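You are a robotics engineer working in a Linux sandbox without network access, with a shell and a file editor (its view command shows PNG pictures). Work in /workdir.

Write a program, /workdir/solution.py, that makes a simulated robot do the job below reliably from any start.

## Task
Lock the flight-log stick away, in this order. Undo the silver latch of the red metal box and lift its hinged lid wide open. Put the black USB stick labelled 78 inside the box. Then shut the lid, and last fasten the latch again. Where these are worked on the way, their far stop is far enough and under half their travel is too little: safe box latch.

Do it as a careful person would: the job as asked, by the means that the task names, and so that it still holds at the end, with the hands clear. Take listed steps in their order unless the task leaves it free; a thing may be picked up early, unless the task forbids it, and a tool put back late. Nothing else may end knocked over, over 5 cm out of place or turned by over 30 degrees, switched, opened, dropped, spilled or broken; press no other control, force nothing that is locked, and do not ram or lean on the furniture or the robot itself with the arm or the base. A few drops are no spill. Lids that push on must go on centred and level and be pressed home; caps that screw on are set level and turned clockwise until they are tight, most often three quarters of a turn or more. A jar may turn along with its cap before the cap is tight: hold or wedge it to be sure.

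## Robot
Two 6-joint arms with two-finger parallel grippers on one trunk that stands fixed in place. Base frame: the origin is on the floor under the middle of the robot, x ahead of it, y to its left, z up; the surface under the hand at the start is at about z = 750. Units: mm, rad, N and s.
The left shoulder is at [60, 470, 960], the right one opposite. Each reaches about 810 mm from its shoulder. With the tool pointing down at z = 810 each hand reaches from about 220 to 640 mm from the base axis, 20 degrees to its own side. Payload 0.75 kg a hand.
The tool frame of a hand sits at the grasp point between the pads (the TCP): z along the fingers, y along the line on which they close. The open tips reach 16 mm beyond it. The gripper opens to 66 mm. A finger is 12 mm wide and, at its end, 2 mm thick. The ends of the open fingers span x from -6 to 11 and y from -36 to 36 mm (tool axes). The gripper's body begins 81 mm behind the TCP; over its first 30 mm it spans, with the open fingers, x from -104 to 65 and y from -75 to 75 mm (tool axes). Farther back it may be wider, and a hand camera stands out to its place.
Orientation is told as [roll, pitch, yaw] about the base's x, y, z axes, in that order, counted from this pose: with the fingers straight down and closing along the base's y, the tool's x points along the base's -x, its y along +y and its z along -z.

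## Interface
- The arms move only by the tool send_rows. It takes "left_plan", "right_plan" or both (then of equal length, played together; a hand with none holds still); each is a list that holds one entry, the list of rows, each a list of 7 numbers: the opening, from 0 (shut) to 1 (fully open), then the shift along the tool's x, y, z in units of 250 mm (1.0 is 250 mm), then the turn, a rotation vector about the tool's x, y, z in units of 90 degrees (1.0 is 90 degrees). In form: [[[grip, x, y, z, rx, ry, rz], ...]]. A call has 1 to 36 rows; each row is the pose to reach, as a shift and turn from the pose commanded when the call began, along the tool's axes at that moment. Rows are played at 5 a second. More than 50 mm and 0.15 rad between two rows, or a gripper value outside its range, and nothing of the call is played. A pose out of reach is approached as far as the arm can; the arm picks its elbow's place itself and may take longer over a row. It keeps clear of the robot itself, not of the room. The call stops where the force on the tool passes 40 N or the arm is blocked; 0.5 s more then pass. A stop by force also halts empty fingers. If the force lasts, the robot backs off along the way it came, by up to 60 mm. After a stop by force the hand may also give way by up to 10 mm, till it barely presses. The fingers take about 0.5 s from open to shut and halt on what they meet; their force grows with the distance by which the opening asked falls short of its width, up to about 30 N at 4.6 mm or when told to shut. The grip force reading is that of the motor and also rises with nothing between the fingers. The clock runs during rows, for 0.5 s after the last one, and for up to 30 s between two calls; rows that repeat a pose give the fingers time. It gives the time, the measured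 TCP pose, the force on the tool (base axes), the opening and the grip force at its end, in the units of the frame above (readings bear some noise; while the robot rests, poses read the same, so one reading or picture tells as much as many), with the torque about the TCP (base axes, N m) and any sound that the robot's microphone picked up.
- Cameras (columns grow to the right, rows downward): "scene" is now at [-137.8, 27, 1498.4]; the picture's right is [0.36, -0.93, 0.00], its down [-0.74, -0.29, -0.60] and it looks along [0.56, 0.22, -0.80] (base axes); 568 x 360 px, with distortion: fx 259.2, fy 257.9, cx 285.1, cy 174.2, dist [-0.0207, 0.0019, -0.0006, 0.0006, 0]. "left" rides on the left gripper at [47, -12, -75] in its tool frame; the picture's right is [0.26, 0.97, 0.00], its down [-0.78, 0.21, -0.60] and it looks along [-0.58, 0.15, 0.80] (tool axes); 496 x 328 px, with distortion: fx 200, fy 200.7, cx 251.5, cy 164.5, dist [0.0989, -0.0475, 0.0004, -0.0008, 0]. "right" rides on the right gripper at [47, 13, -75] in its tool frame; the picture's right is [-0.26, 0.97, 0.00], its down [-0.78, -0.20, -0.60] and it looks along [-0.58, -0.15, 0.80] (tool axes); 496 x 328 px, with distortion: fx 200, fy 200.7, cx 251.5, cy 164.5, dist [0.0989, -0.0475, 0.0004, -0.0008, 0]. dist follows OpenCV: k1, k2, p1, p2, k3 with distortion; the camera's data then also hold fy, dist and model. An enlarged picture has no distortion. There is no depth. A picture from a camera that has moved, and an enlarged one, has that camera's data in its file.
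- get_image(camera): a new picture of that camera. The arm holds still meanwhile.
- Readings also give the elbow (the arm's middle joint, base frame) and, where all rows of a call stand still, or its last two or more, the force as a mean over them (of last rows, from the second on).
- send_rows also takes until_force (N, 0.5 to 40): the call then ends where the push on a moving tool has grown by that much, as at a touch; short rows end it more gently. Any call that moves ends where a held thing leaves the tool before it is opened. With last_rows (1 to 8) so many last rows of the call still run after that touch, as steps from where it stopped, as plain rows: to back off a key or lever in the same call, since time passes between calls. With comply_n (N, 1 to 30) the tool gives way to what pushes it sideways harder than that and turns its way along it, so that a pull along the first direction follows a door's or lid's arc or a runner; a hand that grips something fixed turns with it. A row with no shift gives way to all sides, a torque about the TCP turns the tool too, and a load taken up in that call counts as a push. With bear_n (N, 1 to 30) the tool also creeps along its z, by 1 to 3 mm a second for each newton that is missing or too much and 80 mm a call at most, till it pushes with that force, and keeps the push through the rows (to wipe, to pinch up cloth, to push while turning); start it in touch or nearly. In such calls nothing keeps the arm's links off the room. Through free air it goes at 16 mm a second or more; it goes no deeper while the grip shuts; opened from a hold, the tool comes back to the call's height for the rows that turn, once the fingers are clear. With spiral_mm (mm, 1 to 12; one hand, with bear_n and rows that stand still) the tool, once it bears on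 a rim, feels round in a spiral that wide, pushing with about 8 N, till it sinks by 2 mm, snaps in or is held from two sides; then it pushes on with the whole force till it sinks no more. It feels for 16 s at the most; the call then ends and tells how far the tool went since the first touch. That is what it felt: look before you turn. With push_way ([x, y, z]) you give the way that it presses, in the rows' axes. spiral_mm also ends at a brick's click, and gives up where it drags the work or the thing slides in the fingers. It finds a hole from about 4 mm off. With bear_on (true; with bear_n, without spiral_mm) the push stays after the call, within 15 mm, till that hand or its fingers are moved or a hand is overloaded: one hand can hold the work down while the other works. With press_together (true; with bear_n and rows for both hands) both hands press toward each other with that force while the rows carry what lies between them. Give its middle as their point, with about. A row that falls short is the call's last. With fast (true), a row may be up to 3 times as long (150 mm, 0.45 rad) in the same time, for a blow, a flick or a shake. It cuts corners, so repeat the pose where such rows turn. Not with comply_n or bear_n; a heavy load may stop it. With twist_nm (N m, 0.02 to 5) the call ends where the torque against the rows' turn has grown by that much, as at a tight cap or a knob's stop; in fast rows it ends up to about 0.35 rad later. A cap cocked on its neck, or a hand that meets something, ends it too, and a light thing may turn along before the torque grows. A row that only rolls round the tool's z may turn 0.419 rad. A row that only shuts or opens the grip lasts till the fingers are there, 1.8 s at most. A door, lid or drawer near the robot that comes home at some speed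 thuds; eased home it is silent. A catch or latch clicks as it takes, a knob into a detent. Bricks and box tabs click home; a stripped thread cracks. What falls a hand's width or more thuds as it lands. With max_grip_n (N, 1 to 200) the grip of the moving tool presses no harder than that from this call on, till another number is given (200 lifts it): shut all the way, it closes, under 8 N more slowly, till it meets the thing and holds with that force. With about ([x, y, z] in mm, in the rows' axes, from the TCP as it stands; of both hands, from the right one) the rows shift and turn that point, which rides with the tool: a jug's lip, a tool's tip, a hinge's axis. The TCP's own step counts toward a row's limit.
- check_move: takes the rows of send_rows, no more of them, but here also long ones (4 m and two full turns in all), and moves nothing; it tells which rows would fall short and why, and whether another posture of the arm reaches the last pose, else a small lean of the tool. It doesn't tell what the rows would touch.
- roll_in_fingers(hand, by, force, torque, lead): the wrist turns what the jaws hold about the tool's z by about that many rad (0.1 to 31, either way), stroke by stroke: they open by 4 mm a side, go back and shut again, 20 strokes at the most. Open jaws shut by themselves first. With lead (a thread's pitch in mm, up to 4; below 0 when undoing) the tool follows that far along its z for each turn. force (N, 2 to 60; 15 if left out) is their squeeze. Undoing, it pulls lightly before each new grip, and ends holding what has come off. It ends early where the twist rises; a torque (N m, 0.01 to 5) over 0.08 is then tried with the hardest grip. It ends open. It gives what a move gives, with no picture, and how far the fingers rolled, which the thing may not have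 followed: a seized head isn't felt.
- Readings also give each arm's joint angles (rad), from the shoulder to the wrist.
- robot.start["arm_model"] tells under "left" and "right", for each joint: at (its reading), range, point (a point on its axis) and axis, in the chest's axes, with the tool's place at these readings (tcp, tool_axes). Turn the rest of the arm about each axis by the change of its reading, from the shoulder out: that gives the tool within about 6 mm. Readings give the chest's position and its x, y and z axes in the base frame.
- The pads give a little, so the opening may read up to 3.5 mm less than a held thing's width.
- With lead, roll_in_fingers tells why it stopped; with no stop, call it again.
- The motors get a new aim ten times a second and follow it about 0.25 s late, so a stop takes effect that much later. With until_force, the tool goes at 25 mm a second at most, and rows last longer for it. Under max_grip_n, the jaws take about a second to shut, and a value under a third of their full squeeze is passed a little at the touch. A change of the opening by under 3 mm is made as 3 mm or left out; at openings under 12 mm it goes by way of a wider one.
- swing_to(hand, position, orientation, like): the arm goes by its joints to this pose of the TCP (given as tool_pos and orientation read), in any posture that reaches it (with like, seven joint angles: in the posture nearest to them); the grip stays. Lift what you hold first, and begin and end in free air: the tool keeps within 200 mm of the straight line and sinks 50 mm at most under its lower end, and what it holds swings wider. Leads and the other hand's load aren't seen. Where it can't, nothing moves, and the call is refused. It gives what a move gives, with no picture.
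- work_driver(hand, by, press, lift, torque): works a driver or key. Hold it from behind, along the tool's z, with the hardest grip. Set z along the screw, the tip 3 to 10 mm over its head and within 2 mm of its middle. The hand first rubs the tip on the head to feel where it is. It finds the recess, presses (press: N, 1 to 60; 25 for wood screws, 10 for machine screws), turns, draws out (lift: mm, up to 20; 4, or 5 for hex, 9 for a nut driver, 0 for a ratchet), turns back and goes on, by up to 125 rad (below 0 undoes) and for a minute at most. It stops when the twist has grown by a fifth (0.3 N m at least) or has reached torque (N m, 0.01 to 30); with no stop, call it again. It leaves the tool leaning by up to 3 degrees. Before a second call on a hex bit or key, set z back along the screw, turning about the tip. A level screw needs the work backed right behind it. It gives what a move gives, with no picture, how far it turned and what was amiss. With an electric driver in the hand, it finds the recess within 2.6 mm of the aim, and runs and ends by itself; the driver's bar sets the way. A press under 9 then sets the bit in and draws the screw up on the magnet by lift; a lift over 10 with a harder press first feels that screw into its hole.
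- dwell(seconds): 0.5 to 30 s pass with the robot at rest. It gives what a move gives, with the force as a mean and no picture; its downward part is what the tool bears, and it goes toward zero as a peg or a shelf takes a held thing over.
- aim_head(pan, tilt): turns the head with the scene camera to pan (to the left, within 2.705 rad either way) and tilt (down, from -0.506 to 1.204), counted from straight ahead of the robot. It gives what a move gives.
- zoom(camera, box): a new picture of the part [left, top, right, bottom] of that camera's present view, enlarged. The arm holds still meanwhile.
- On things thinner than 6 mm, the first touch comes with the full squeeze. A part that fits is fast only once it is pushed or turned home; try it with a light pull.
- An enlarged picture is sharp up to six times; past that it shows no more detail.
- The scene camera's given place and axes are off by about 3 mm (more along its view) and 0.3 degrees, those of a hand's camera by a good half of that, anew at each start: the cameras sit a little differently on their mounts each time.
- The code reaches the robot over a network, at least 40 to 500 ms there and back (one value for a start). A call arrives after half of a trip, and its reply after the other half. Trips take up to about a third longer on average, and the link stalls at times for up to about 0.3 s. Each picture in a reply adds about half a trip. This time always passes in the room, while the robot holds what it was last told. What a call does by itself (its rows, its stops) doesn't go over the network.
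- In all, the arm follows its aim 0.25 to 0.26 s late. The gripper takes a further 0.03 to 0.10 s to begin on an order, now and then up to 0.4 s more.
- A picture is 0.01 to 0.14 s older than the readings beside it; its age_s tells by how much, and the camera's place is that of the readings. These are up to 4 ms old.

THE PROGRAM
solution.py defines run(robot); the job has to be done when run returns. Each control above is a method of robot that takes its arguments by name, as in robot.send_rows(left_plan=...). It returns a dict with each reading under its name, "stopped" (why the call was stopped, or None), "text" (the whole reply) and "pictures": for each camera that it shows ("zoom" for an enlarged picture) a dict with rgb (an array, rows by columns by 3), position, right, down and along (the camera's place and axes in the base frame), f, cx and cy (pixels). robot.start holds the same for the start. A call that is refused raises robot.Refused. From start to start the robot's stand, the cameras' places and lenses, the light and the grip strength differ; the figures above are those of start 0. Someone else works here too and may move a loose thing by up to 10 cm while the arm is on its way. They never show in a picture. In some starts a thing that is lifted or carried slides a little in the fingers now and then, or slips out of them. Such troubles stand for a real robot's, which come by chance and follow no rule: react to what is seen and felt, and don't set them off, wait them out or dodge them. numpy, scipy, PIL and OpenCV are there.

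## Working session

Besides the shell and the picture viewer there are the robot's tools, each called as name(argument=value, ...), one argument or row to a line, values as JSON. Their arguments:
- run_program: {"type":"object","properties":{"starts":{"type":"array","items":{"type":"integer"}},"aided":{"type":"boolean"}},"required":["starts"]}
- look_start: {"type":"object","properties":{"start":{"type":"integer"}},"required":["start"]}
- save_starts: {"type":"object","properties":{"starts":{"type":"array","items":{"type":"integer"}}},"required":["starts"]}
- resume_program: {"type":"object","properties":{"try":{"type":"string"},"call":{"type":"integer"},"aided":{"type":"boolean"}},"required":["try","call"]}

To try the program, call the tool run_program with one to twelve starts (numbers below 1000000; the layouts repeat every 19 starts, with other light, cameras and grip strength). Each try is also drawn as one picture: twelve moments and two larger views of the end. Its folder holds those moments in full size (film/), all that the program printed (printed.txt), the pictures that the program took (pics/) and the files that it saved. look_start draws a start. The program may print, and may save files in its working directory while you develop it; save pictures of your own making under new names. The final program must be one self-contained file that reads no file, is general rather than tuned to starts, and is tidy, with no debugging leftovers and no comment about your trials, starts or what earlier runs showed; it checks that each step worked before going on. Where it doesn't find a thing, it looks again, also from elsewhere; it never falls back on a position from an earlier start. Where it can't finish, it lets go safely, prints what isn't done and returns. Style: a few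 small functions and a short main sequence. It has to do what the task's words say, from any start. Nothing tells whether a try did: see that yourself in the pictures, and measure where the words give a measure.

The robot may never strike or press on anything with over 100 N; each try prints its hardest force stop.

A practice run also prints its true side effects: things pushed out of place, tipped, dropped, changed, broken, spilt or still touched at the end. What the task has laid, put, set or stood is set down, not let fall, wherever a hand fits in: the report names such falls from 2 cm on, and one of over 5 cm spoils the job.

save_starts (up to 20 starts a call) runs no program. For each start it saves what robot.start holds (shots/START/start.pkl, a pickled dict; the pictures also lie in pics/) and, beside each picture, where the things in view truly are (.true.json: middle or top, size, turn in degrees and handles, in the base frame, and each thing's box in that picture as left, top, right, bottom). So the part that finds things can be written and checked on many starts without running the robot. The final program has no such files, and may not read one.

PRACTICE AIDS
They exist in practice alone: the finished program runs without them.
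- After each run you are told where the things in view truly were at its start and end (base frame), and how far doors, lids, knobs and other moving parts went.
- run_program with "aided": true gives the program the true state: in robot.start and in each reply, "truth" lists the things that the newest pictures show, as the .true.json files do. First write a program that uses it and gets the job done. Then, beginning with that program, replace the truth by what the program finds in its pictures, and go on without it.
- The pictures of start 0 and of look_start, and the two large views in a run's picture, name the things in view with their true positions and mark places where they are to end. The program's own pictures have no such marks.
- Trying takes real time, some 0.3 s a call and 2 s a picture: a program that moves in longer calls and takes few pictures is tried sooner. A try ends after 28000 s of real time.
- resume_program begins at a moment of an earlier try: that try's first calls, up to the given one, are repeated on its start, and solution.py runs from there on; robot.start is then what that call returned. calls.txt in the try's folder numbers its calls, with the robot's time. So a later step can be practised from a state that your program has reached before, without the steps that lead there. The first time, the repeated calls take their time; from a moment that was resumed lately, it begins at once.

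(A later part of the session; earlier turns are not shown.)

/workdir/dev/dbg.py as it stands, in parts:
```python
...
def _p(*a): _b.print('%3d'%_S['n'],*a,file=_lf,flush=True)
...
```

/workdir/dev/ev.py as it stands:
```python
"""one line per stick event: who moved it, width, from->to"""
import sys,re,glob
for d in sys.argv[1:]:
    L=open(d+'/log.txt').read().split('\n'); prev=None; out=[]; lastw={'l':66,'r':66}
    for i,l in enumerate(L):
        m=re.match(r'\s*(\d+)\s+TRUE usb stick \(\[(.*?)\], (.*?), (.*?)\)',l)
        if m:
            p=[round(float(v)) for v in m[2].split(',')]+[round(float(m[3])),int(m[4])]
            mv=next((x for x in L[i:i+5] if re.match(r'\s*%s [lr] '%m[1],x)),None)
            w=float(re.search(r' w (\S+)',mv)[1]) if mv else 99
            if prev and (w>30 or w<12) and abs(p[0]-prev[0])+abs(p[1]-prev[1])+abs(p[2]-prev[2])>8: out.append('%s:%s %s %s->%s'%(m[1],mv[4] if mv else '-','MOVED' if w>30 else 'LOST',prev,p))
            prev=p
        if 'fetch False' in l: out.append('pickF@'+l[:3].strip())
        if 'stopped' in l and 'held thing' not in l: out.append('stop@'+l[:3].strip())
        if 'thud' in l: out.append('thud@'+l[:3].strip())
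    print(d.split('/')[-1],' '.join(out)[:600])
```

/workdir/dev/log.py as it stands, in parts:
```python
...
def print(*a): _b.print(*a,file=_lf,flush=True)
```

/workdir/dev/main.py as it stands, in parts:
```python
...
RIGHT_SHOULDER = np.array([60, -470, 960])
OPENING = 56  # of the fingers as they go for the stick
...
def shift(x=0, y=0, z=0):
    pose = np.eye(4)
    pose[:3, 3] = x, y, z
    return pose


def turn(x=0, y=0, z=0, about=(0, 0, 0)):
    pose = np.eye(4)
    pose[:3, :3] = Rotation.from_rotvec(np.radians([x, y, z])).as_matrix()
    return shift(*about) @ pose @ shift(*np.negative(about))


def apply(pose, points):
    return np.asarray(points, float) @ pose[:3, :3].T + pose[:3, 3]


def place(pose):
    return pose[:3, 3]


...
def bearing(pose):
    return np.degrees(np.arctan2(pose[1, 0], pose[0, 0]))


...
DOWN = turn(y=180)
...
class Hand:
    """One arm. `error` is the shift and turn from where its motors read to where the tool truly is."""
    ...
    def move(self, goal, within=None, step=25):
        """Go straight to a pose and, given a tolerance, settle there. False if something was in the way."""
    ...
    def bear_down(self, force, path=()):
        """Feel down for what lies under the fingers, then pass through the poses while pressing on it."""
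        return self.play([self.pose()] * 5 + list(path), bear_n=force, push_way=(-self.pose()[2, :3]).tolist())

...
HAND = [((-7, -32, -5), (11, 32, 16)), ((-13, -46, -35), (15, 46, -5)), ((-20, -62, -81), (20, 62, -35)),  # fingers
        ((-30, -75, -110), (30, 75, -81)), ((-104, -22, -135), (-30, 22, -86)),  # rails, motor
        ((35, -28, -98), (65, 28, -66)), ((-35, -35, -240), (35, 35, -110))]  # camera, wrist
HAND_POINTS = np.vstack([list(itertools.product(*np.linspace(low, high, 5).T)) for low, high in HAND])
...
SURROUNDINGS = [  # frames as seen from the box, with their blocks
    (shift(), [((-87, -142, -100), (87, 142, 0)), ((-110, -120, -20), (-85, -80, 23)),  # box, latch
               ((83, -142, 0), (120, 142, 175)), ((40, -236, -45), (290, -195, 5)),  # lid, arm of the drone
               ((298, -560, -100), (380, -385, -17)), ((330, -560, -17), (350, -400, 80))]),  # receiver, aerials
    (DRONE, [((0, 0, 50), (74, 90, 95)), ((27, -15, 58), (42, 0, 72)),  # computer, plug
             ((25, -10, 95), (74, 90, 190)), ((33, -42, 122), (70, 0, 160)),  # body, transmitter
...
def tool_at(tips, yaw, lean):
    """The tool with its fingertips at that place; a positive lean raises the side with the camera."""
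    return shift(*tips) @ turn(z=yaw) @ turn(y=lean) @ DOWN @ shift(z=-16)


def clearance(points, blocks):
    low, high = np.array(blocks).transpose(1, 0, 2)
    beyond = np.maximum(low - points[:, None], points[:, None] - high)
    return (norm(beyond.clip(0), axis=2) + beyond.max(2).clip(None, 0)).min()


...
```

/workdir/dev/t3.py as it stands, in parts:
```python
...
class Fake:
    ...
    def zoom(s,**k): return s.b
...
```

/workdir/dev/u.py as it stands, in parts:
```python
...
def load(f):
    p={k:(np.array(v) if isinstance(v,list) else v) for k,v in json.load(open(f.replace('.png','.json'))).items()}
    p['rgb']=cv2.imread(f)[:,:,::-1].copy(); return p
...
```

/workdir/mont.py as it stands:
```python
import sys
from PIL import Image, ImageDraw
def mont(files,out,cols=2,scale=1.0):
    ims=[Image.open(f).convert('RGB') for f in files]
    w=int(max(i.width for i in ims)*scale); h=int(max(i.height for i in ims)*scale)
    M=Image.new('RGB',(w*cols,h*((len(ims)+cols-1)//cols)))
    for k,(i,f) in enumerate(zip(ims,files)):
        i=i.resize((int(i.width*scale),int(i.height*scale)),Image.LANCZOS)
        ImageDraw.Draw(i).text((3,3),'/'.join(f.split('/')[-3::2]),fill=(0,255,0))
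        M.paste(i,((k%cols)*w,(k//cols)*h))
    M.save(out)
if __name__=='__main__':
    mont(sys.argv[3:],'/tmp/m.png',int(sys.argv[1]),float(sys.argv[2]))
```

View /tmp/m.png

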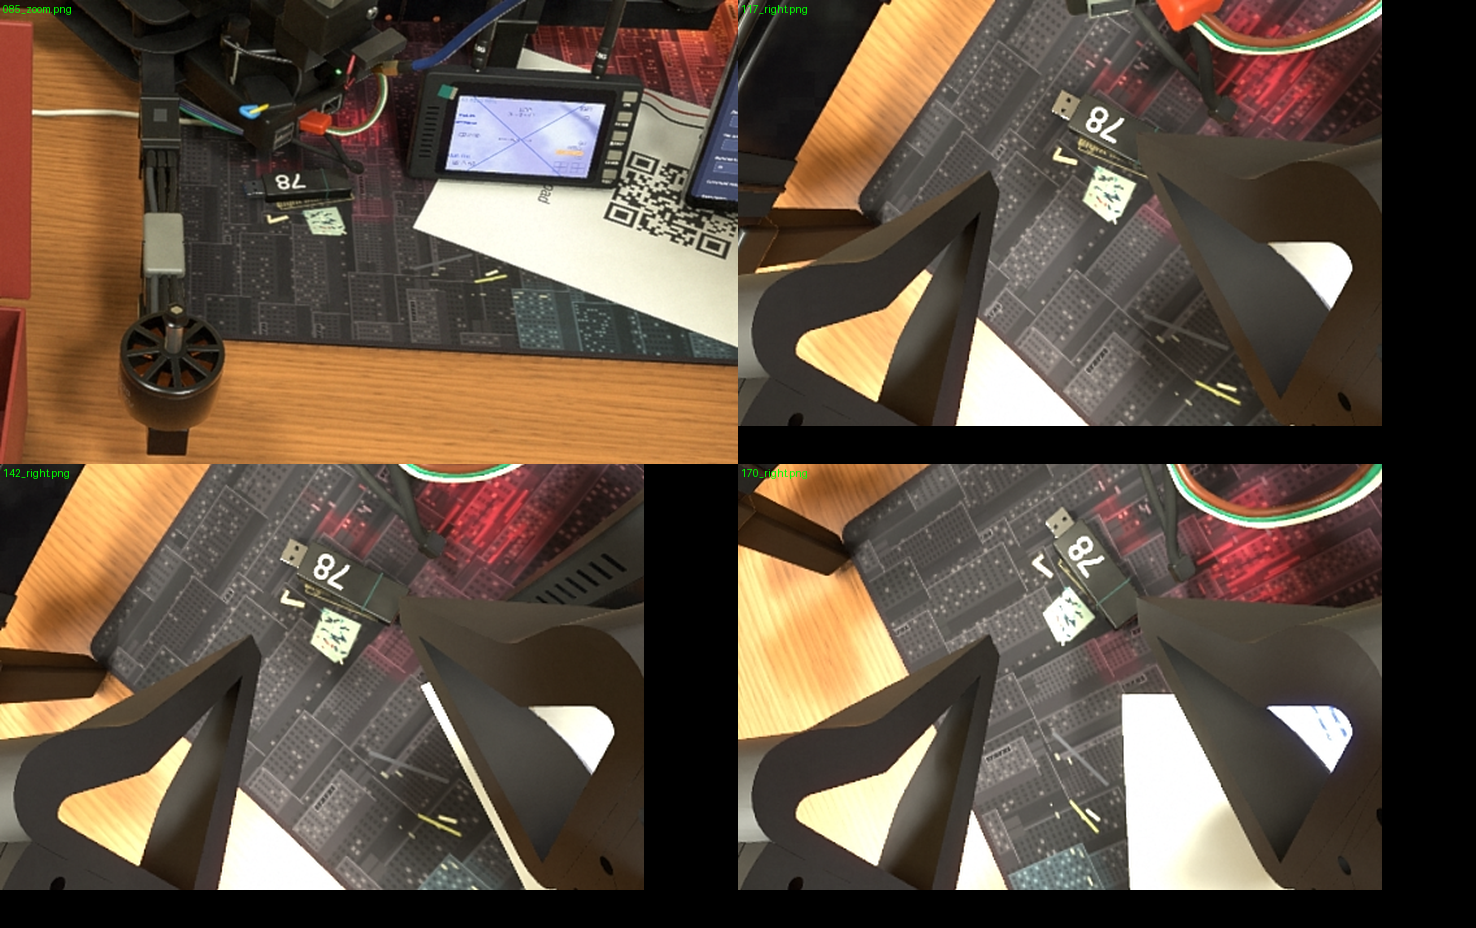

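```bash
cd /workdir; cat > dev/s5.py <<'E'

def _main(robot):
    if 'arm_model' not in robot.start: robot.start['arm_model']=_pk.load(open('/workdir/shots/0/start.pkl','rb'))['arm_model']
    left,right=Hand(robot,'left'),Hand(robot,'right')
    right.opening=OPENING; right.error=np.array([5.3,-6.1,-4.5,1.,2.2,0.9])
    def snap():
        robot.zoom(camera='right',box=[200,40,400,172])
    pose=right.pose(); back=-pose[:2,2]/norm(pose[:2,2])
    snap()
    right.bear_down(1.5); snap()
    right.bear_down(1.5); snap()
    for k in range(4):
        right.bear_down(1.5,[shift(*back*w)@right.pose() for w in (4,8,12,16)]); snap()
E
cat dev/main.py dev/dbg.py dev/s5.py > solution.py; sed -n 30,40p runs/016_start7/calls.txt | cut -c1-150; grep -n "send_rows" runs/016_start7/calls.txt | sed -n 1,3p | cut -c1-200; wc -l runs/016_start7/calls.txt
```

```text
30 27.7 s send_rows
31 31.9 s send_rows
32 32.8 s send_rows
33 34.0 s send_rows
34 35.9 s send_rows
35 38.1 s send_rows
36 40.2 s send_rows
37 42.4 s send_rows
38 44.5 s send_rows
39 45.9 s send_rows
40 47.2 s send_rows
1:1 0.9 s send_rows
5:5 5.3 s send_rows
7:7 6.7 s send_rows
149 runs/016_start7/calls.txt
```

resume_program(
  try="016_start7",
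  call=100,
  aided=true,
)

```text
start 7: the program ran to its end; ended at 133 s after 13 calls; force stops 0; side effects: desk mat is still touched; picture: runs/017_start7/film.png
truly, at the start (base frame, mm): safe box latch middle [227.0, 130.0, 861.0], turned to 0.0 degrees (shut 0.0, open 90.0); safe box lid middle [318.0, 220.0, 853.0], turned to -0.0 degrees (shut 0.0, open 100.0); usb stick middle [544.0, -105.0, 758.0], turned -4.0 degrees; battery safe box middle [309.0, 220.0, 802.0], turned -90.0 degrees; aisle side propeller middle [551.0, -490.0, 870.0], turned -90.0 degrees; aisle side small motor middle [557.0, -506.0, 857.0], turned to 0.0 degrees (shut 0.0, open 360.0); blue parts tray middle [495.0, 370.0, 759.0], turned -90.0 degrees; propeller nut middle [359.0, -3.0, 907.0], turned -90.0 degrees; yellow parts tray middle [495.0, 230.0, 759.0], turned -90.0 degrees
truly, at the end (base frame, mm): safe box latch middle [219.0, 124.0, 861.0], turned to 90.0 degrees (shut 0.0, open 90.0); safe box lid middle [424.0, 220.0, 938.0], turned to 100.0 degrees (shut 0.0, open 100.0); usb stick middle [605.0, -85.0, 758.0], turned 11.0 degrees; battery safe box top [317.0, 219.0, 753.0], turned -90.0 degrees; video receiver middle [645.0, -225.0, 793.0], turned -90.0 degrees; outer whip aerial middle [669.0, -190.0, 877.0], turned to -0.0 degrees (shut 0.0, open 75.0); white data lead middle [692.0, 12.0, 754.0]; aisle side heavy motor middle [383.0, -9.0, 864.0], turned to -0.0 degrees (shut 0.0, open 360.0); inner whip aerial middle [668.0, -266.0, 875.0], turned to -0.0 degrees (shut 0.0, open 75.0); heavy drone middle [743.0, 34.0, 952.0], turned -88.0 degrees; marker sheet middle [623.0, -334.0, 753.0], its own corners [[586.0, -155.0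, 753.0], [467.0, -428.0, 753.0], [659.0, -512.0, 753.0], [778.0, -239.0, 753.0]], 100% lying open; propeller nut middle [384.0, -9.0, 911.0], turned -88.0 degrees; phone middle [635.0, -373.0, 828.0], turned -94.0 degrees; phone stand middle [670.0, -375.0, 784.0], turned to 44.0 degrees (shut 0.0, open 44.0); inner heavy motor middle [773.0, -327.0, 864.0], turned to -0.0 degrees (shut 0.0, open 360.0); radio transmitter middle [869.0, -208.0, 794.0], turned -90.0 degrees
truly, parts that move: safe box latch turns from 0 (shut) to 90 (open) degrees: 0 at the start, 0 to 90 on the way, 90 at the end; safe box lid turns from 0 (shut) to 100 (open) degrees: -0 at the start, -0 to 100 on the way, 100 at the end; aisle side small motor turns from 0 (shut) to 360 (open) degrees: 0 at the start, 0 to 0 on the way, -0 at the end; aisle side heavy motor turns from 0 (shut) to 360 (open) degrees: -0 at the start, -0 to -0 on the way, -0 at the end; receiver search button slides from 0 (shut) to 1 (open) mm: -0 at the start, -0 to -0 on the way, -0 at the end; receiver band button slides from 0 (shut) to 1 (open) mm: -0 at the start, -0 to -0 on the way, -0 at the end; receiver power button slides from 0 (shut) to 1 (open) mm: -0 at the start, -0 to -0 on the way, -0 at the end; receiver channel button slides from 0 (shut) to 1 (open) mm: -0 at the start, -0 to -0 on the way, -0 at the end
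```

```bash
cd /workdir; cut -c1-140 runs/017_start7/log.txt; cd runs/017_start7/pics; python3 ../../../mont.py 4 0.8 $(ls *zoom.png | tail -7)
```

```text
  1       TRUE safe box latch 90
  1       TRUE safe box lid 100
  1       TRUE usb stick ([603.0, -82.0, 758.0], 11.0, 90)
  2 r 121.6 n5 [583. -73. 774.] e [ 0.3  0.6 -3.1] 0.1 F [-17 -12   8] w 56.1 
  4       TRUE usb stick ([604.0, -82.0, 758.0], 11.0, 90)
  4 r 123.2 n5 [584. -73. 775.] e [0.3 0.2 0.1] 0.1 F [-15 -12   7] w 56.1 
  6       TRUE usb stick ([603.0, -82.0, 758.0], 11.0, 90)
  6 r 125.7 n9 [578. -80. 774.] e [ 3.3  6.3 -0.5] 1.5 F [20 14 -1] w 56.1 
  8       TRUE usb stick ([602.0, -83.0, 758.0], 11.0, 90)
  8 r 128.1 n9 [572. -88. 773.] e [ 3.2  4.7 -0.9] 1.4 F [18 12  3] w 56.1 
 10       TRUE usb stick ([605.0, -85.0, 758.0], 11.0, 90)
 10 r 130.6 n9 [ 559. -101.  764.] e [-3.2  0.4 -9.2] 1.4 F [14 11  2] w 56.3 
 12 r 133.0 n9 [ 552. -112.  763.] e [ 2.8  1.8 -1. ] 0.9 F [14 12  2] w 56.1 
```

View /tmp/m.png

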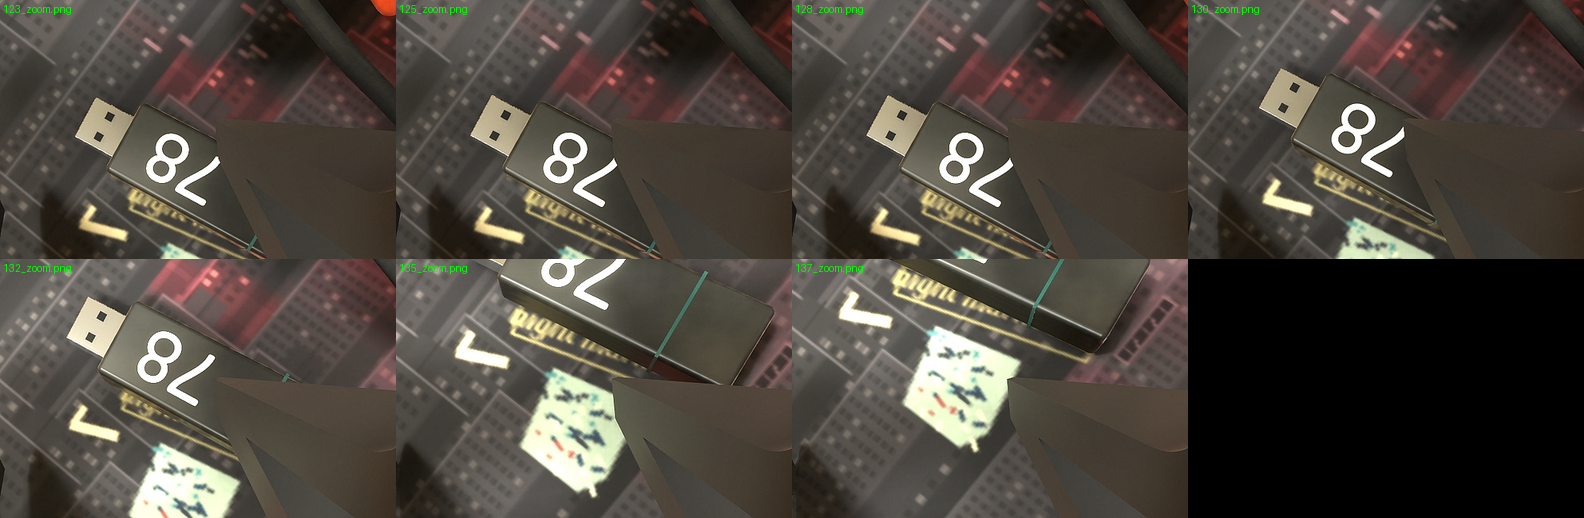

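```bash
cd /workdir; cat dev/t4.py; grep -h "MOVED" <(python3 dev/ev.py runs/010_* runs/011_*) | cut -c1-200
```

```text
import sys,time; sys.path.insert(0,'/workdir/dev')
from main import *
D={'L0':shift(370,170,850),'L1':shift(320,220,850),'L2':shift(320,170,850)}
def room(pose,desk):
    points = np.vstack([apply(pose @ shift(z=-back), HAND_POINTS) for back in (0, 40, 115)])
    return min(99, clearance(points, ROBOT_BASE),*(clearance(apply(inv(desk @ frame), points), blocks) for frame, blocks in SURROUNDINGS))
def show(st,desk):
    p,g=plan_fetch(st,desk,[]); return '%s%4d/%2d:%3d'%('dg'[g],bearing(p@DOWN)+180,round(np.degrees(np.arccos(-p[2,2]))),room(p,desk))
if __name__=='__main__':
    desk=D['L2']; t=time.time()
    for d,a in (((0,0),86),((39,63),87),((50,50),87),((59,23),101),((-52,70),78)): print(d,[show(shift(*(place(k)[:2]+(224,-331)+d),762)@turn(z=a),k) for k in D.values()])
    print(time.time()-t)
    for x in (190,210,240,300,360):
        for y in (0,-100,-250): print(x,y,' | '.join(show(shift(x,y,759)@turn(z=a),desk) for a in (0,45,90,135)))
010_start2 62:r MOVED [544, -155, 758, -4, 90]->[583, -92, 758, -3, 90] stop@87 stop@88 stop@119 stop@173 thud@205
010_start6 100:l MOVED [295, -108, 755, 50, 90]->[303, -159, 755, 50, 90] 101:- MOVED [303, -159, 755, 50, 90]->[311, -205, 755, 50, 90]
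011_start13 58:r MOVED [544, -105, 758, -4, 90]->[581, -68, 758, -3, 90] 59:- MOVED [581, -68, 758, -3, 90]->[594, -55, 758, -3, 90] 61:r MOVED [596, -53, 758, -3, 90]->[606, -45, 758, -4, 90] stop@11
011_start16 100:l LOST [229, -101, 779, 49, 90]->[227, -101, 755, 83, 90] 125:l MOVED [227, -101, 755, 83, 90]->[256, -112, 755, 84, 90] 126:- MOVED [256, -112, 755, 84, 90]->[278, -119, 755, 84, 90] 
011_start3 77:r MOVED [291, -114, 762, 49, 86]->[290, -116, 755, 42, 90] 93:l MOVED [290, -116, 755, 42, 90]->[263, -160, 755, 42, 90] 94:l MOVED [263, -160, 755, 42, 90]->[248, -184, 755, 42, 90]
011_start7 59:r MOVED [544, -105, 758, -4, 90]->[593, -86, 758, 8, 90] 60:- MOVED [593, -86, 758, 8, 90]->[603, -82, 758, 11, 90] stop@80 stop@99
```

```bash
cd /workdir; cat > dev/t5.py <<'E'
import sys,time; sys.path.insert(0,'/workdir/dev')
from main import *
D={'L0':shift(370,170,850),'L1':shift(320,220,850),'L2':shift(320,170,850)}
def room(pose,desk):
    wrist = apply(pose, (0, 0, -200)) - RIGHT_SHOULDER
    if np.degrees(np.arctan2(wrist[1], wrist[0])) - bearing(pose @ DOWN) > 170 or norm(wrist)>600: return -99
    points = np.vstack([apply(pose @ shift(z=-back), HAND_POINTS) for back in (0, 40, 115)])
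    return min(99, *(clearance(apply(inv(desk @ frame), points), blocks) for frame, blocks in SURROUNDINGS))
STICK=[((-30,-10,-9),(30,10,0)),((30,-6,-7),(42,6,-2))]
FING=np.array([(x,s*y,z) for x in (-7,2,11) for y in (28,32) for s in (-1,1) for z in (16,8,0)])
def ways(stick,lean=38):
    for yaw in range(-150,-85,8):
        skew=(yaw-bearing(stick)+90)%180-90
        end=1 if abs((yaw-bearing(stick)+180)%360-180)>90 else -1
        end=-end if False else end
        hd=(turn(z=yaw+180))[:3,0]
        end=1 if hd@stick[:3,0]>0 else -1
        if abs(skew)<40: yield 'g',tool_at(apply(stick,(end*(0.2*abs(skew)-13),0,-5)),yaw,lean)
        if abs(skew)<62:
            for side in (0,-12,12):
                yield 'p',tool_at(apply(stick,(-end*24,0,-5)),yaw,lean)@shift(y=side)
        if abs(skew)>30:
            for along,f in itertools.product((-22,0,22,36),(-1,1)):
                for d in range(10,50,2):
                    p=tool_at(apply(stick,(along,0,-5))+hd*d,yaw,lean)@shift(y=f*30)
                    if clearance(apply(inv(stick)@p,FING),STICK)>3: yield 'h',p; break
if __name__=='__main__':
  for L in ('L0','L2'):
    desk=D[L]; print(L)
    for dy in range(90,-31,-20):
        row=''
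        for dx in range(-10,91,20):
            if not 45<np.hypot(dx,dy)<105: row+=' '*20; continue
            st=shift(*(place(desk)[:2]+(224+dx,-331+dy)),762)@turn(z=88); best={k:(-99,0) for k in 'gph'}
            for k,p in ways(st): best[k]=max(best[k],(room(p,desk),bearing(p@DOWN)+180))
            row+=' '.join('%s%3d'%(k,v[0]) for k,v in best.items())+'    | '
        print('%4d'%dy,row)
E
python3 dev/t5.py
```

```text
L0
  90 g -6 p  9 h-10    | g -9 p  5 h-19    | g-15 p -6 h-19    | g-20 p-13 h-19    |                                         
  70 g  7 p 25 h  0    | g  0 p 16 h-10    | g -7 p  5 h-17    | g-13 p -6 h-16    | g-19 p-16 h-19    |                     
  50 g 22 p 32 h -2    | g  8 p 22 h -5    | g -5 p  5 h -9    | g-13 p -5 h-15    | g-16 p-12 h-18    | g-23 p-16 h-99    | 
  30                                                             g -8 p -2 h -9    | g-13 p -6 h-17    | g-18 p-13 h-20    | 
  10                                                             g -4 p  6 h -8    | g-16 p -9 h-14    | g-27 p-18 h-18    | 
 -10                                                             g-12 p  4 h -5    | g-24 p-13 h -8    | g-34 p-27 h-16    | 
 -30                                                             g-16 p  4 h -5    | g-29 p-15 h -8    | g-37 p-30 h-16    | 
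L2
  90 g -6 p  9 h-10    | g -9 p  5 h-19    | g-15 p -6 h-17    | g-18 p-13 h-19    |                                         
  70 g  7 p 25 h  0    | g  0 p 16 h-10    | g -7 p  5 h-17    | g-13 p -6 h-16    | g-19 p-16 h-18    |                     
  50 g 22 p 32 h -2    | g  8 p 22 h -5    | g -5 p  5 h -9    | g-13 p -5 h-15    | g-16 p-12 h-18    | g-20 p-16 h-18    | 
  30                                                             g -8 p -3 h -9    | g-13 p -6 h-17    | g-16 p-13 h-18    | 
  10                                                             g -4 p  6 h -8    | g-16 p -9 h-16    | g-20 p-18 h-17    | 
 -10                                                             g-12 p  4 h -5    | g-24 p-13 h -8    | g-30 p-27 h-16    | 
 -30                                                             g-16 p  4 h -5    | g-29 p-15 h -8    | g-34 p-30 h-16    | 
```

```bash
cd /workdir; cat dev/s3.py; grep -v '  fit \[' runs/015_start0/log.txt | cut -c1-130 | tail -42
```

```text
def _main(robot):
    left,right=Hand(robot,'left'),Hand(robot,'right'); right.rest()
    desk=shift(*place(find_box(robot)[0]))
    stick,face=find_stick(left,right,desk,None)
    yaw=-110
    right.move(tool_at(apply(desk,(-20,-470,50)),yaw,38))
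    for name,op,roll,force,d,lean in (('one',56,0,4,-20,38),('closed',0,0,4,-20,38),('padlow',56,6,4,-20,38),('padhigh',56,-6,4,-20,38),('onehard',56,0,14,-20,38),('closedpush',0,0,4,20,38),('upright',0,0,4,-20,20)):
        pose=tool_at(apply(stick,(0,0,7)),yaw,lean)@turn(z=roll,about=(0,0,16))@shift(y=op/2+(1 if op else 0))
        close_in(right,pose,stick,face)
        right.fingers(op)
        right.move(pose,within=2,step=10)
        right.bear_down(force,[right.pose()]*4)
        fw=pose[:2,2]/norm(pose[:2,2])
        right.bear_down(force,[shift(*fw*d*k/8)@right.pose() for k in range(1,9)])
        right.fingers(op); right.opening=56
        right.move(pose@shift(z=-70),within=3)
        pic=right.picture(place(stick)); rays=find_face(pic,stick,75,face); new=stick_pose(pic.pose,rays,761)
        _p('DRAG',name,gap(stick,new)); stick=new
    right.move(tool_at(apply(desk,(-20,-470,50)),yaw,38))
 12 r 17.4 n1 [ 600. -250.  870.] e [-1.3 -0.3 -1.7] 0.4 F [14  4 -6] w 56.0 
 14     find_face lab [ 587.9 -155.7  761.    86.6] (0.1s)
 14     true_up [ 7.6 -5.5 -1.7 -0.7 -2.7 -0.5] (0.0s)
 15 r 19.1 n2 [ 615. -225.  847.] e [ 4.4 -1.3 10.9] 1.6 F [-19  -6   3] w 56.0 
 16 r 19.9 n1 [ 612. -224.  836.] e [ 1.7  0.3 -0. ] 0.4 F [ 0 -1  3] w 56.0 
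 18     find_face lab [ 601.3 -165.5  761.    86. ] (0.1s)
 18     true_up [ 8.4 -4.3  0.4 -1.4 -2.7 -0.3] (0.0s)
 19 r 21.7 n2 [ 615. -208.  815.] e [-2.1 -0.1  1. ] 0.4 F [-22  -6   5] w 56.0 
 21     find_face lab [ 602.  -164.3  761.    86. ] (0.1s)
 21     true_up [ 7.7 -4.5  0.4 -1.3 -3.1 -0.3] (0.0s)
 21     close_in True (0.3s)
 22 r 23.6 n3 [ 614. -208.  814.] e [ 0.4  0.5 -0.5] 0.1 F [-17  -4   5] w 56.0 
 23 r 25.2 n5 [ 626. -183.  781.] e [0.3 0.4 0.2] 0.3 F [-21  -8   6] w 56.0 
 24 r 27.8 n9 [ 628. -182.  778.] e [ 2.1  1.4 -3.1] 0.5 F [-14  -5   9] w 56.2 
 25       TRUE usb stick ([594.0, -156.0, 758.0], -4.0, 90)
 25 r 31.0 n13 [ 624. -186.  778.] e [ 3.1 14.2  0.2] 2.4 F [23 13  7] w 56.0 
 26 r 32.3 n3 [ 624. -187.  778.] e [ 0.  -0.6 -0.4] 0.0 F [19 12  8] w 56.2 
 27       TRUE usb stick ([591.0, -163.0, 758.0], -5.0, 90)
 27 r 33.6 n3 [ 603. -236.  802.] e [ -8.1 -11.8 -33.9] 3.3 F [20  6 -8] w 56.0 
 29     find_face lab [ 598.  -171.3  761.    85.4] (0.1s)
 29 DRAG one [-3.7 -6.8  0.   0.   0.  -0.6]
 30 r 35.7 n4 [ 571. -249.  872.] e [ 0.3 -1.5  1. ] 0.2 F [19  5 -5] w 56.0 
 32     find_face lab [ 599.4 -170.3  761.    85.6] (0.1s)
 32     true_up [ 6.6 -4.9 -1.7 -1.1 -2.9 -0.4] (0.0s)
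 33 r 37.4 n2 [ 582. -222.  844.] e [ 2.  -0.5  8.6] 1.1 F [-16  -6   4] w 56.0 
 34 r 38.2 n1 [ 579. -221.  836.] e [-0.5  0.2 -0. ] 0.4 F [4 0 4] w 56.0 
 36     find_face lab [ 598.1 -172.   761.    85.3] (0.1s)
 36     true_up [ 6.4 -3.9  0.3 -1.8 -3.  -0.4] (0.0s)
 37 r 40.0 n2 [ 586. -204.  813.] e [-0.1  0.6 -0.9] 0.4 F [-18  -5   5] w 56.0 
 39     find_face lab [ 598.1 -170.8  761.    85.3] (0.1s)
 39     true_up [ 6.2 -4.5 -0.3 -1.5 -3.1 -0.3] (0.0s)
 39     close_in True (0.3s)
 40 r 43.2 n3 [ 587. -203.  812.] e [ 1.6  1.3 -0.3] 0.2 F [-10  -4   3] w 0.0 
 41 r 44.7 n4 [ 593. -182.  779.] e [-1.6 -1.3 -1.8] 0.5 F [-18  -7   6] w 0.0 
 42 r 45.6 n1 [ 595. -179.  780.] e [ 0.7  1.5 -0.5] 0.2 F [-15  -7   4] w 0.0 
 43 r 48.1 n9 [ 598. -178.  777.] e [ 2.8  1.2 -3. ] 0.9 F [-8 -4  9] w 0.0 
 44 r 51.4 n13 [ 594. -184.  778.] e [ 2.9 13.   0.4] 2.2 F [19 13  8] w 0.0 
 45       TRUE usb stick ([591.0, -164.0, 758.0], -5.0, 90)
 45 r 52.6 n3 [ 594. -184.  777.] e [ 0.  -0.5 -0.2] 0.1 F [10  9 10] w 0.0 
 46       TRUE usb stick ([561.0, -163.0, 758.0], 178.0, 90)
 46 r 53.9 n3 [ 571. -232.  800.] e [ -8.7 -11.4 -36. ] 3.5 F [18  6 -8] w 56.2 
 48     find_face lab None (0.1s)
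```

```bash
cd /workdir; cat > dev/t6.py <<'E'
import sys,time; sys.path.insert(0,'/workdir/dev')
from main import *
import main
desk=shift(370,170,850)
names=['fing0','fing1','fing2','rails','motor','cam','wrist']
def room(pose,detail=False):
    wrist = apply(pose, (0, 0, -200)) - RIGHT_SHOULDER
    if np.degrees(np.arctan2(wrist[1], wrist[0])) - bearing(pose @ DOWN) > 170 or norm(wrist)>600: return -99
    points = np.vstack([apply(pose @ shift(z=-back), HAND_POINTS) for back in (0, 40, 115)])
    if not detail: return min(99, *(clearance(apply(inv(desk @ frame), points), blocks) for frame, blocks in SURROUNDINGS))
    out=[]
    for frame,blocks in SURROUNDINGS:
        for b in blocks:
            for i,n in enumerate(names):
                c=min(clearance(apply(inv(desk@frame)@pose@shift(z=-k),HAND_POINTS[125*i:125*i+125]),[b]) for k in (0,40,115))
                if c<8: out.append((round(c),n,b[0]))
    return sorted(out)[:4]
STICK=[((-30,-10,-9),(30,10,0)),((30,-6,-7),(42,6,-2))]
FING=np.array([(x,s*y,z) for x in (-7,2,11) for y in (28,32) for s in (-1,1) for z in (16,8,0)])
for d,a in (((39,63),87),((50,50),87),((59,23),101),((62,60),87),((70,10),88),((70,50),88)):
    st=shift(594+d[0],-161+d[1],762)@turn(z=a)
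    for lean in (38,42):
        best=[]
        for yaw in range(-150,-85,4):
            for al in (-24,):
                for side in range(-24,25,4):
                    p=tool_at(apply(st,(al,0,-5)),yaw,lean)@shift(y=side)
                    if clearance(apply(inv(st)@p,FING),STICK)>3: best.append((room(p),yaw+180,side,p))
        r,y,s,p=max(best,key=lambda b:b[0])
        print(d,lean,'room %.0f head %d side %d'%(r,y,s),room(p,True))
E
python3 dev/t6.py
```

```text
(39, 63) 38 room 6 head 42 side -12 [(6, 'wrist', (-43, -28, 205)), (8, 'cam', (33, -42, 122))]
(39, 63) 42 room 8 head 42 side -12 []
(50, 50) 38 room -4 head 42 side -12 [(-4, 'cam', (-15, -7, -5)), (-4, 'cam', (33, -42, 122)), (6, 'wrist', (-43, -28, 205))]
(50, 50) 42 room -4 head 38 side 0 [(-4, 'cam', (-15, -7, -5)), (0, 'cam', (33, -42, 122))]
(59, 23) 38 room -6 head 42 side -12 [(-6, 'cam', (-15, -7, -5)), (-2, 'cam', (33, -42, 122)), (-1, 'fing2', (298, -560, -100))]
(59, 23) 42 room -1 head 38 side -16 [(-1, 'cam', (-15, -7, -5)), (3, 'fing2', (298, -560, -100)), (4, 'cam', (33, -42, 122))]
(62, 60) 38 room -10 head 42 side -12 [(-10, 'cam', (33, -42, 122)), (-7, 'wrist', (-43, -28, 205)), (-4, 'cam', (-15, -7, -5)), (-3, 'cam', (25, -10, 95))]
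(62, 60) 42 room -7 head 42 side -12 [(-7, 'cam', (33, -42, 122)), (-5, 'cam', (-15, -7, -5)), (4, 'cam', (25, -10, 95))]
(70, 10) 38 room -9 head 38 side -12 [(-9, 'fing2', (298, -560, -100)), (-4, 'cam', (-15, -7, -5)), (1, 'cam', (33, -42, 122)), (1, 'fing1', (298, -560, -100))]
(70, 10) 42 room -10 head 42 side -12 [(-10, 'fing2', (298, -560, -100)), (-1, 'fing1', (298, -560, -100)), (3, 'cam', (-15, -7, -5)), (7, 'cam', (33, -42, 122))]
(70, 50) 38 room -12 head 38 side -8 [(-12, 'cam', (33, -42, 122)), (-6, 'cam', (-15, -7, -5)), (-6, 'wrist', (-43, -28, 205)), (-3, 'cam', (25, -10, 95))]
(70, 50) 42 room -7 head 38 side -12 [(-7, 'cam', (-15, -7, -5)), (-7, 'cam', (33, -42, 122)), (3, 'cam', (25, -10, 95))]
```

```bash
cd /workdir; cat > dev/s5.py <<'E'

def _main(robot):
    if 'arm_model' not in robot.start: robot.start['arm_model']=_pk.load(open('/workdir/shots/0/start.pkl','rb'))['arm_model']
    left,right=Hand(robot,'left'),Hand(robot,'right')
    right.opening=OPENING; right.error=np.array([5.3,-6.1,-4.5,1.,2.2,0.9])
    def snap():
        robot.zoom(camera='right',box=[170,20,400,172])
    pose=right.pose(); back=-pose[:2,2]/norm(pose[:2,2]); tip=apply(pose,(-7,29,16))
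    for roll,op in ((7,56),(-20,56),(14,24)):
        p=shift(z=1)@turn(*back*-roll,0,about=tip)@pose@shift(y=(56-op)/2)
        _p('tips',apply(p,(-7,op/2,16)),apply(p,(-7,-op/2,16)))
        right.opening=op
        right.move(shift(z=10)@p,step=8); right.move(p,within=1.5,step=8)
        right.bear_down(2); snap()
        right.bear_down(2,[shift(*back*w)@right.pose() for w in (4,8,12,16,20)]); snap()
        right.move(shift(z=25)@right.pose()); snap()
E
cat dev/main.py dev/dbg.py dev/s5.py > solution.py
```

```text
(no output)
```

resume_program(
  try="016_start7",
  call=100,
  aided=true,
)

```text
start 7: the program ran to its end; ended at 148 s after 30 calls; force stops 2, the hardest at 40 N; side effects: none; picture: runs/018_start7/film.png
truly, at the start (base frame, mm): safe box latch middle [227.0, 130.0, 861.0], turned to 0.0 degrees (shut 0.0, open 90.0); safe box lid middle [318.0, 220.0, 853.0], turned to -0.0 degrees (shut 0.0, open 100.0); usb stick middle [544.0, -105.0, 758.0], turned -4.0 degrees; battery safe box middle [309.0, 220.0, 802.0], turned -90.0 degrees; aisle side propeller middle [551.0, -490.0, 870.0], turned -90.0 degrees; aisle side small motor middle [557.0, -506.0, 857.0], turned to 0.0 degrees (shut 0.0, open 360.0); blue parts tray middle [495.0, 370.0, 759.0], turned -90.0 degrees; propeller nut middle [359.0, -3.0, 907.0], turned -90.0 degrees; yellow parts tray middle [495.0, 230.0, 759.0], turned -90.0 degrees
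truly, at the end (base frame, mm): safe box latch middle [219.0, 124.0, 861.0], turned to 90.0 degrees (shut 0.0, open 90.0); safe box lid middle [424.0, 220.0, 938.0], turned to 100.0 degrees (shut 0.0, open 100.0); usb stick middle [604.0, -90.0, 758.0], turned 11.0 degrees; battery safe box top [317.0, 219.0, 753.0], turned -90.0 degrees; video receiver middle [645.0, -225.0, 793.0], turned -90.0 degrees; outer whip aerial middle [669.0, -190.0, 877.0], turned to -0.0 degrees (shut 0.0, open 75.0); white data lead middle [692.0, 12.0, 754.0]; heavy drone middle [751.0, 37.0, 952.0], turned -87.0 degrees; aisle side heavy motor middle [391.0, -9.0, 864.0], turned to -0.0 degrees (shut 0.0, open 360.0); inner whip aerial middle [668.0, -266.0, 875.0], turned to -0.0 degrees (shut 0.0, open 75.0); propeller nut middle [391.0, -9.0, 911.0], turned -87.0 degrees; marker sheet middle [623.0, -334.0, 753.0], its own corners [[586.0, -155.0, 753.0], [467.0, -428.0, 753.0], [659.0, -512.0, 753.0], [778.0, -239.0, 753.0]], 100% lying open; phone middle [635.0, -373.0, 828.0], turned -94.0 degrees; radio transmitter middle [869.0, -208.0, 794.0], turned -90.0 degrees; inner heavy motor middle [783.0, -324.0, 864.0], turned to -0.0 degrees (shut 0.0, open 360.0); yellow parts tray middle [495.0, 230.0, 759.0], turned -90.0 degrees
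truly, parts that move: safe box latch turns from 0 (shut) to 90 (open) degrees: 0 at the start, 0 to 90 on the way, 90 at the end; safe box lid turns from 0 (shut) to 100 (open) degrees: -0 at the start, -0 to 100 on the way, 100 at the end; aisle side small motor turns from 0 (shut) to 360 (open) degrees: 0 at the start, 0 to 0 on the way, 0 at the end; outer whip aerial turns from 0 (shut) to 75 (open) degrees: -0 at the start, -0 to -0 on the way, -0 at the end; aisle side heavy motor turns from 0 (shut) to 360 (open) degrees: -0 at the start, -0 to -0 on the way, -0 at the end; inner whip aerial turns from 0 (shut) to 75 (open) degrees: -0 at the start, -0 to -0 on the way, -0 at the end; inner heavy motor turns from 0 (shut) to 360 (open) degrees: -0 at the start, -0 to -0 on the way, -0 at the end; inner small motor turns from 0 (shut) to 360 (open) degrees: 0 at the start, 0 to 0 on the way, 0 at the end
```

```bash
cd /workdir; cut -c1-170 runs/018_start7/log.txt; cd runs/018_start7/pics; python3 ../../../mont.py 3 0.8 $(ls *zoom.png | tail -9)
```

```text
  0 tips [608.2 -86.7 761.7] [563.1 -54.2 768.7]
  1       TRUE safe box latch 90
  1       TRUE safe box lid 100
  1       TRUE usb stick ([603.0, -82.0, 758.0], 11.0, 90)
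  1 r 120.9 n2 [584. -71. 793.] e [-0.9  4.3  1.3] 0.7 F [-16  -8   1] w 56.1 
  2 r 121.8 n2 [582. -69. 782.] e [-2.6  6.4  0.3] 1.0 F [-8 -3  6] w 56.1 
  3 r 122.6 n1 [582. -69. 782.] e [-3.4  6.4 -0.4] 0.9 F [ 4 11  2] w 56.1 
  4 r 123.3 n1 [581. -70. 781.] e [-4.3  5.3 -0.6] 0.9 F [19 24 -3] w 56.1 
  5 r 124.1 n1 [581. -71. 781.] e [-3.9  4.3 -1.1] 1.5 F [11 21 -3] w 56.1 
  6 r 125.6 n5 [581. -70. 781.] e [0.  0.5 0.3] 0.5 F [ 0 13  5] w 56.1 
  8       TRUE usb stick ([605.0, -88.0, 758.0], 11.0, 90)
  8 r 128.3 n10 [ 585. -100.  776.] e [ 15.4 -13.6  -4.9] 3.6 F [18 13  1] w 55.7 
 10       TRUE usb stick ([603.0, -91.0, 758.0], 11.0, 90)
 10 r 129.3 n2 [ 581. -111.  778.] e [ -4.1 -10.8 -23.6] 2.7 F [17 12 -9] w 55.9 
 11 tips [608.2 -86.7 761.3] [565.5 -56.  742.2]
 12       TRUE usb stick ([604.0, -90.0, 758.0], 11.0, 90)
 12 r 131.2 n6 [580. -81. 778.] e [ 0.  -9.2  0.3] 5.0 F [-12 -11   6] w 56.1 
 13 r 131.9 n2 [581. -80. 777.] e [ 0.9 -8.1  9. ] 4.5 F [-16 -15   6] w 56.1 
 14 r 132.7 n2 [582. -78. 776.] e [ 2.6 -6.3  7.8] 4.1 F [-16 -14   5] w 56.1 
 15 r 133.4 n2 [583. -77. 776.] e [ 3.1 -5.3  8.1] 3.7 F [-14 -12   7] w 55.9 
 16 r 134.2 n2 [583. -76. 776.] e [ 3.5 -4.8  8.1] 3.6 F [-17 -16   7] w 55.9 
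 17 r 135.7 n5 [584. -75. 776.] e [0.5 0.8 0. ] 0.1 F [-17 -15   8] w 55.9 
 19 r 138.4 n10 [578. -85. 776.] e [ 5.9  7.1 -0.3] 1.8 F [15 17 -3] w 55.9 
 21 r 139.4 n2 [575. -93. 783.] e [ -3.4  -8.8 -17.5] 2.3 F [ 16  14 -10] w 56.1 
 22 tips [608.2 -86.7 761.8] [589.3 -73.1 767.7]
 23 r 141.3 n6 [588. -78. 794.] e [-11.8   7.4   3. ] 7.3 F [16  9 -4] w 24.0 stopped in row 6 (right hand): the force on the tool passed its limit at 40 N (the readings 
 24 r 142.7 n3 [587. -73. 796.] e [-12.5  12.4  14.3] 4.8 F [17 11 -3] w 24.0 stopped in row 3 (right hand): the force on the tool passed its limit at 40 N (the readings 
 25 r 144.2 n5 [589. -73. 795.] e [ 1.7  0.3 -0.3] 0.9 F [-2 -2  5] w 24.0 
 27 r 146.9 n10 [574. -92. 771.] e [ -3.4  -2.1 -24. ] 0.8 F [ 21  11 -10] w 24.0 
 29 r 147.9 n2 [573. -92. 794.] e [-1.1 -0.9 -2.2] 0.3 F [12  7 -8] w 24.0 
```

View /tmp/m.png

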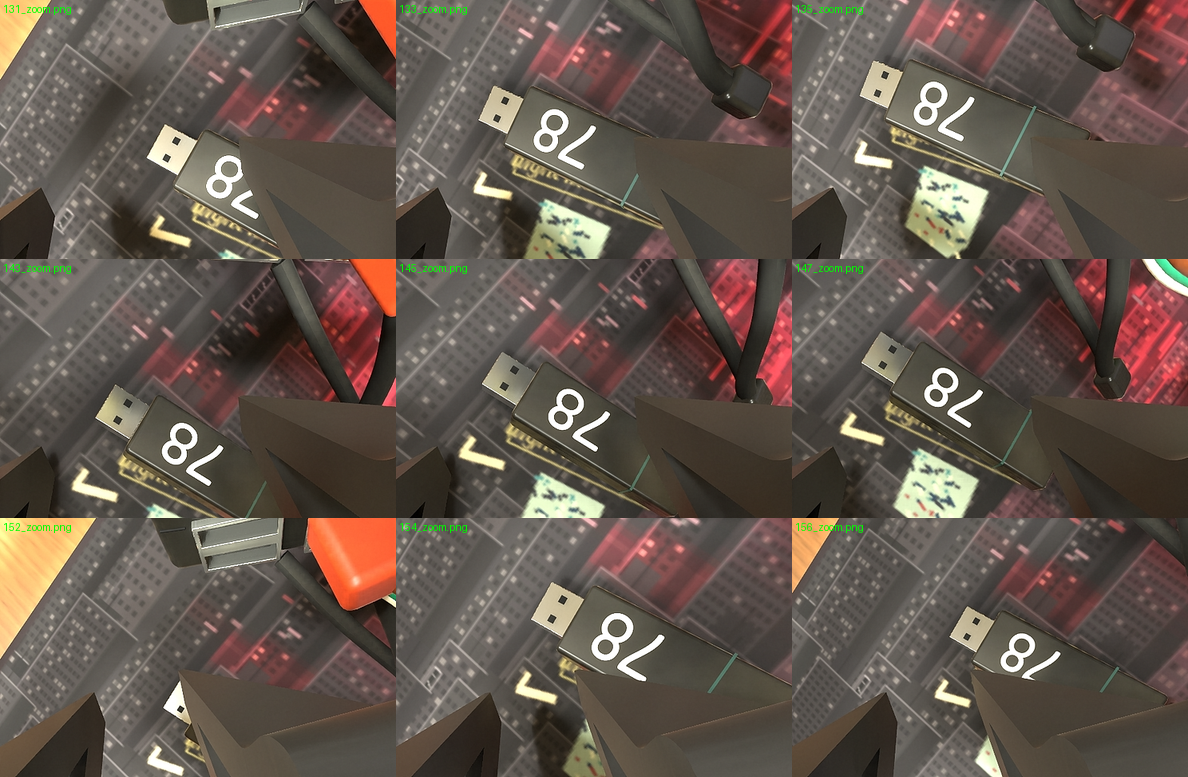

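```bash
cd /workdir; cat > dev/t7.py <<'E'
import sys,time; sys.path.insert(0,'/workdir/dev')
from main import *
import main
HAND[5]=((33,-4,-95),(65,30,-60))
HAND_POINTS = np.vstack([list(itertools.product(*np.linspace(low, high, 5).T)) for low, high in HAND])
names=['fing0','fing1','fing2','rails','motor','cam','wrist']
def tool2(tips,yaw,lean,roll): return shift(*tips)@turn(z=yaw)@turn(x=roll)@turn(y=lean)@DOWN@shift(z=-16)
def room(pose,desk,detail=False):
    wrist = apply(pose, (0, 0, -200)) - RIGHT_SHOULDER
    if np.degrees(np.arctan2(wrist[1], wrist[0])) - bearing(pose @ DOWN) > 170 or norm(wrist)>590: return -99
    points = np.vstack([apply(pose @ shift(z=-back), HAND_POINTS) for back in (0, 40, 115)])
    if not detail: return min(99, *(clearance(apply(inv(desk @ frame), points), blocks) for frame, blocks in SURROUNDINGS))
    out=[]
    for frame,blocks in SURROUNDINGS:
        for b in blocks:
            for i,n in enumerate(names):
                c=min((clearance(apply(inv(desk@frame)@pose@shift(z=-k),HAND_POINTS[125*i:125*i+125]),[b]),k) for k in (0,40,115))
                if c[0]<8: out.append((round(c[0]),c[1],n,b[0]))
    return sorted(out)[:3]
def best(st,desk,al,roll,lean):
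    return max(((room(p,desk),bearing(st)+sk,p) for sk in range(-36,37,6) for p in [tool2(apply(st,(al+.2*abs(sk),0,-5)),bearing(st)+sk-180,lean,roll)]),key=lambda b:b[0])
if __name__=='__main__':
    desk=shift(370,170,850)
    for d,a in (((39,63),87),((50,50),87),((59,23),101),((62,60),87),((70,10),88),((70,50),88)):
        st=shift(594+d[0],-161+d[1],762)@turn(z=a)
        for roll in (0,8,15,22):
          for lean in (38,):
            r,h,p=best(st,desk,-26,roll,lean); print(d,roll,lean,'room %.0f head %d'%(r,h),room(p,desk,True))
E
python3 dev/t7.py
```

```text
(39, 63) 0 38 room -6 head 51 [(-6, 115, 'cam', (-15, -7, -5)), (-5, 40, 'cam', (33, -42, 122)), (-2, 115, 'wrist', (-43, -28, 205))]
(39, 63) 8 38 room 0 head 51 [(0, 115, 'wrist', (-43, -28, 205)), (4, 0, 'cam', (25, -10, 95))]
(39, 63) 15 38 room 3 head 51 [(3, 0, 'rails', (-15, -7, -5)), (7, 0, 'rails', (33, -42, 122))]
(39, 63) 22 38 room 1 head 51 [(1, 0, 'rails', (-15, -7, -5)), (7, 0, 'fing1', (27, -15, 58)), (8, 0, 'rails', (33, -42, 122))]
(50, 50) 0 38 room -9 head 51 [(-9, 0, 'cam', (33, -42, 122)), (-7, 115, 'cam', (-15, -7, -5)), (1, 0, 'cam', (25, -10, 95))]
(50, 50) 8 38 room -4 head 51 [(-4, 0, 'cam', (33, -42, 122)), (-2, 40, 'cam', (-15, -7, -5)), (1, 115, 'wrist', (-43, -28, 205))]
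(50, 50) 15 38 room 4 head 51 [(4, 0, 'cam', (25, -10, 95)), (7, 0, 'cam', (33, -42, 122))]
(50, 50) 22 38 room 4 head 81 [(4, 40, 'fing2', (298, -560, -100)), (5, 0, 'fing1', (0, 0, 50)), (6, 0, 'rails', (33, -42, 122))]
(59, 23) 0 38 room -19 head 65 [(-19, 0, 'fing2', (298, -560, -100)), (-18, 0, 'rails', (298, -560, -100)), (-8, 40, 'fing1', (298, -560, -100))]
(59, 23) 8 38 room -13 head 83 [(-13, 0, 'fing2', (298, -560, -100)), (-11, 40, 'fing1', (298, -560, -100)), (-10, 0, 'rails', (330, -560, -17))]
(59, 23) 15 38 room -10 head 89 [(-10, 0, 'rails', (330, -560, -17)), (-9, 0, 'rails', (298, -560, -100)), (-8, 0, 'fing2', (298, -560, -100))]
(59, 23) 22 38 room -5 head 65 [(-5, 0, 'fing2', (298, -560, -100)), (-2, 0, 'cam', (-15, -7, -5)), (-2, 0, 'cam', (33, -42, 122))]
(62, 60) 0 38 room -15 head 51 [(-15, 40, 'cam', (33, -42, 122)), (-12, 0, 'cam', (25, -10, 95)), (-9, 115, 'wrist', (-43, -28, 205))]
(62, 60) 8 38 room -13 head 51 [(-13, 0, 'cam', (25, -10, 95)), (-9, 115, 'wrist', (-43, -28, 205)), (-7, 40, 'cam', (33, -42, 122))]
(62, 60) 15 38 room -4 head 51 [(-4, 0, 'cam', (25, -10, 95)), (0, 115, 'rails', (-15, -7, -5)), (2, 0, 'fing2', (27, -15, 58))]
(62, 60) 22 38 room -1 head 69 [(-1, 0, 'fing1', (0, 0, 50)), (1, 0, 'wrist', (-15, -7, -5)), (2, 0, 'fing2', (27, -15, 58))]
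(70, 10) 0 38 room -21 head 52 [(-21, 0, 'fing2', (298, -560, -100)), (-10, 40, 'fing1', (298, -560, -100)), (-9, 0, 'rails', (298, -560, -100))]
(70, 10) 8 38 room -16 head 52 [(-16, 0, 'fing2', (298, -560, -100)), (-7, 0, 'fing1', (298, -560, -100)), (-4, 40, 'cam', (-15, -7, -5))]
(70, 10) 15 38 room -11 head 52 [(-11, 0, 'fing2', (298, -560, -100)), (-5, 40, 'cam', (-15, -7, -5)), (-4, 0, 'fing1', (298, -560, -100))]
(70, 10) 22 38 room -6 head 52 [(-6, 0, 'cam', (-15, -7, -5)), (-6, 0, 'fing2', (298, -560, -100)), (-2, 0, 'fing1', (298, -560, -100))]
(70, 50) 0 38 room -15 head 58 [(-15, 0, 'rails', (298, -560, -100)), (-14, 40, 'cam', (33, -42, 122)), (-12, 0, 'cam', (25, -10, 95))]
(70, 50) 8 38 room -16 head 64 [(-16, 40, 'cam', (33, -42, 122)), (-13, 0, 'cam', (25, -10, 95)), (-8, 0, 'rails', (298, -560, -100))]
(70, 50) 15 38 room -10 head 58 [(-10, 0, 'cam', (25, -10, 95)), (-8, 0, 'cam', (33, -42, 122)), (-6, 40, 'cam', (-15, -7, -5))]
(70, 50) 22 38 room -3 head 52 [(-3, 0, 'cam', (25, -10, 95)), (2, 0, 'fing1', (0, 0, 50)), (2, 115, 'rails', (-15, -7, -5))]
```

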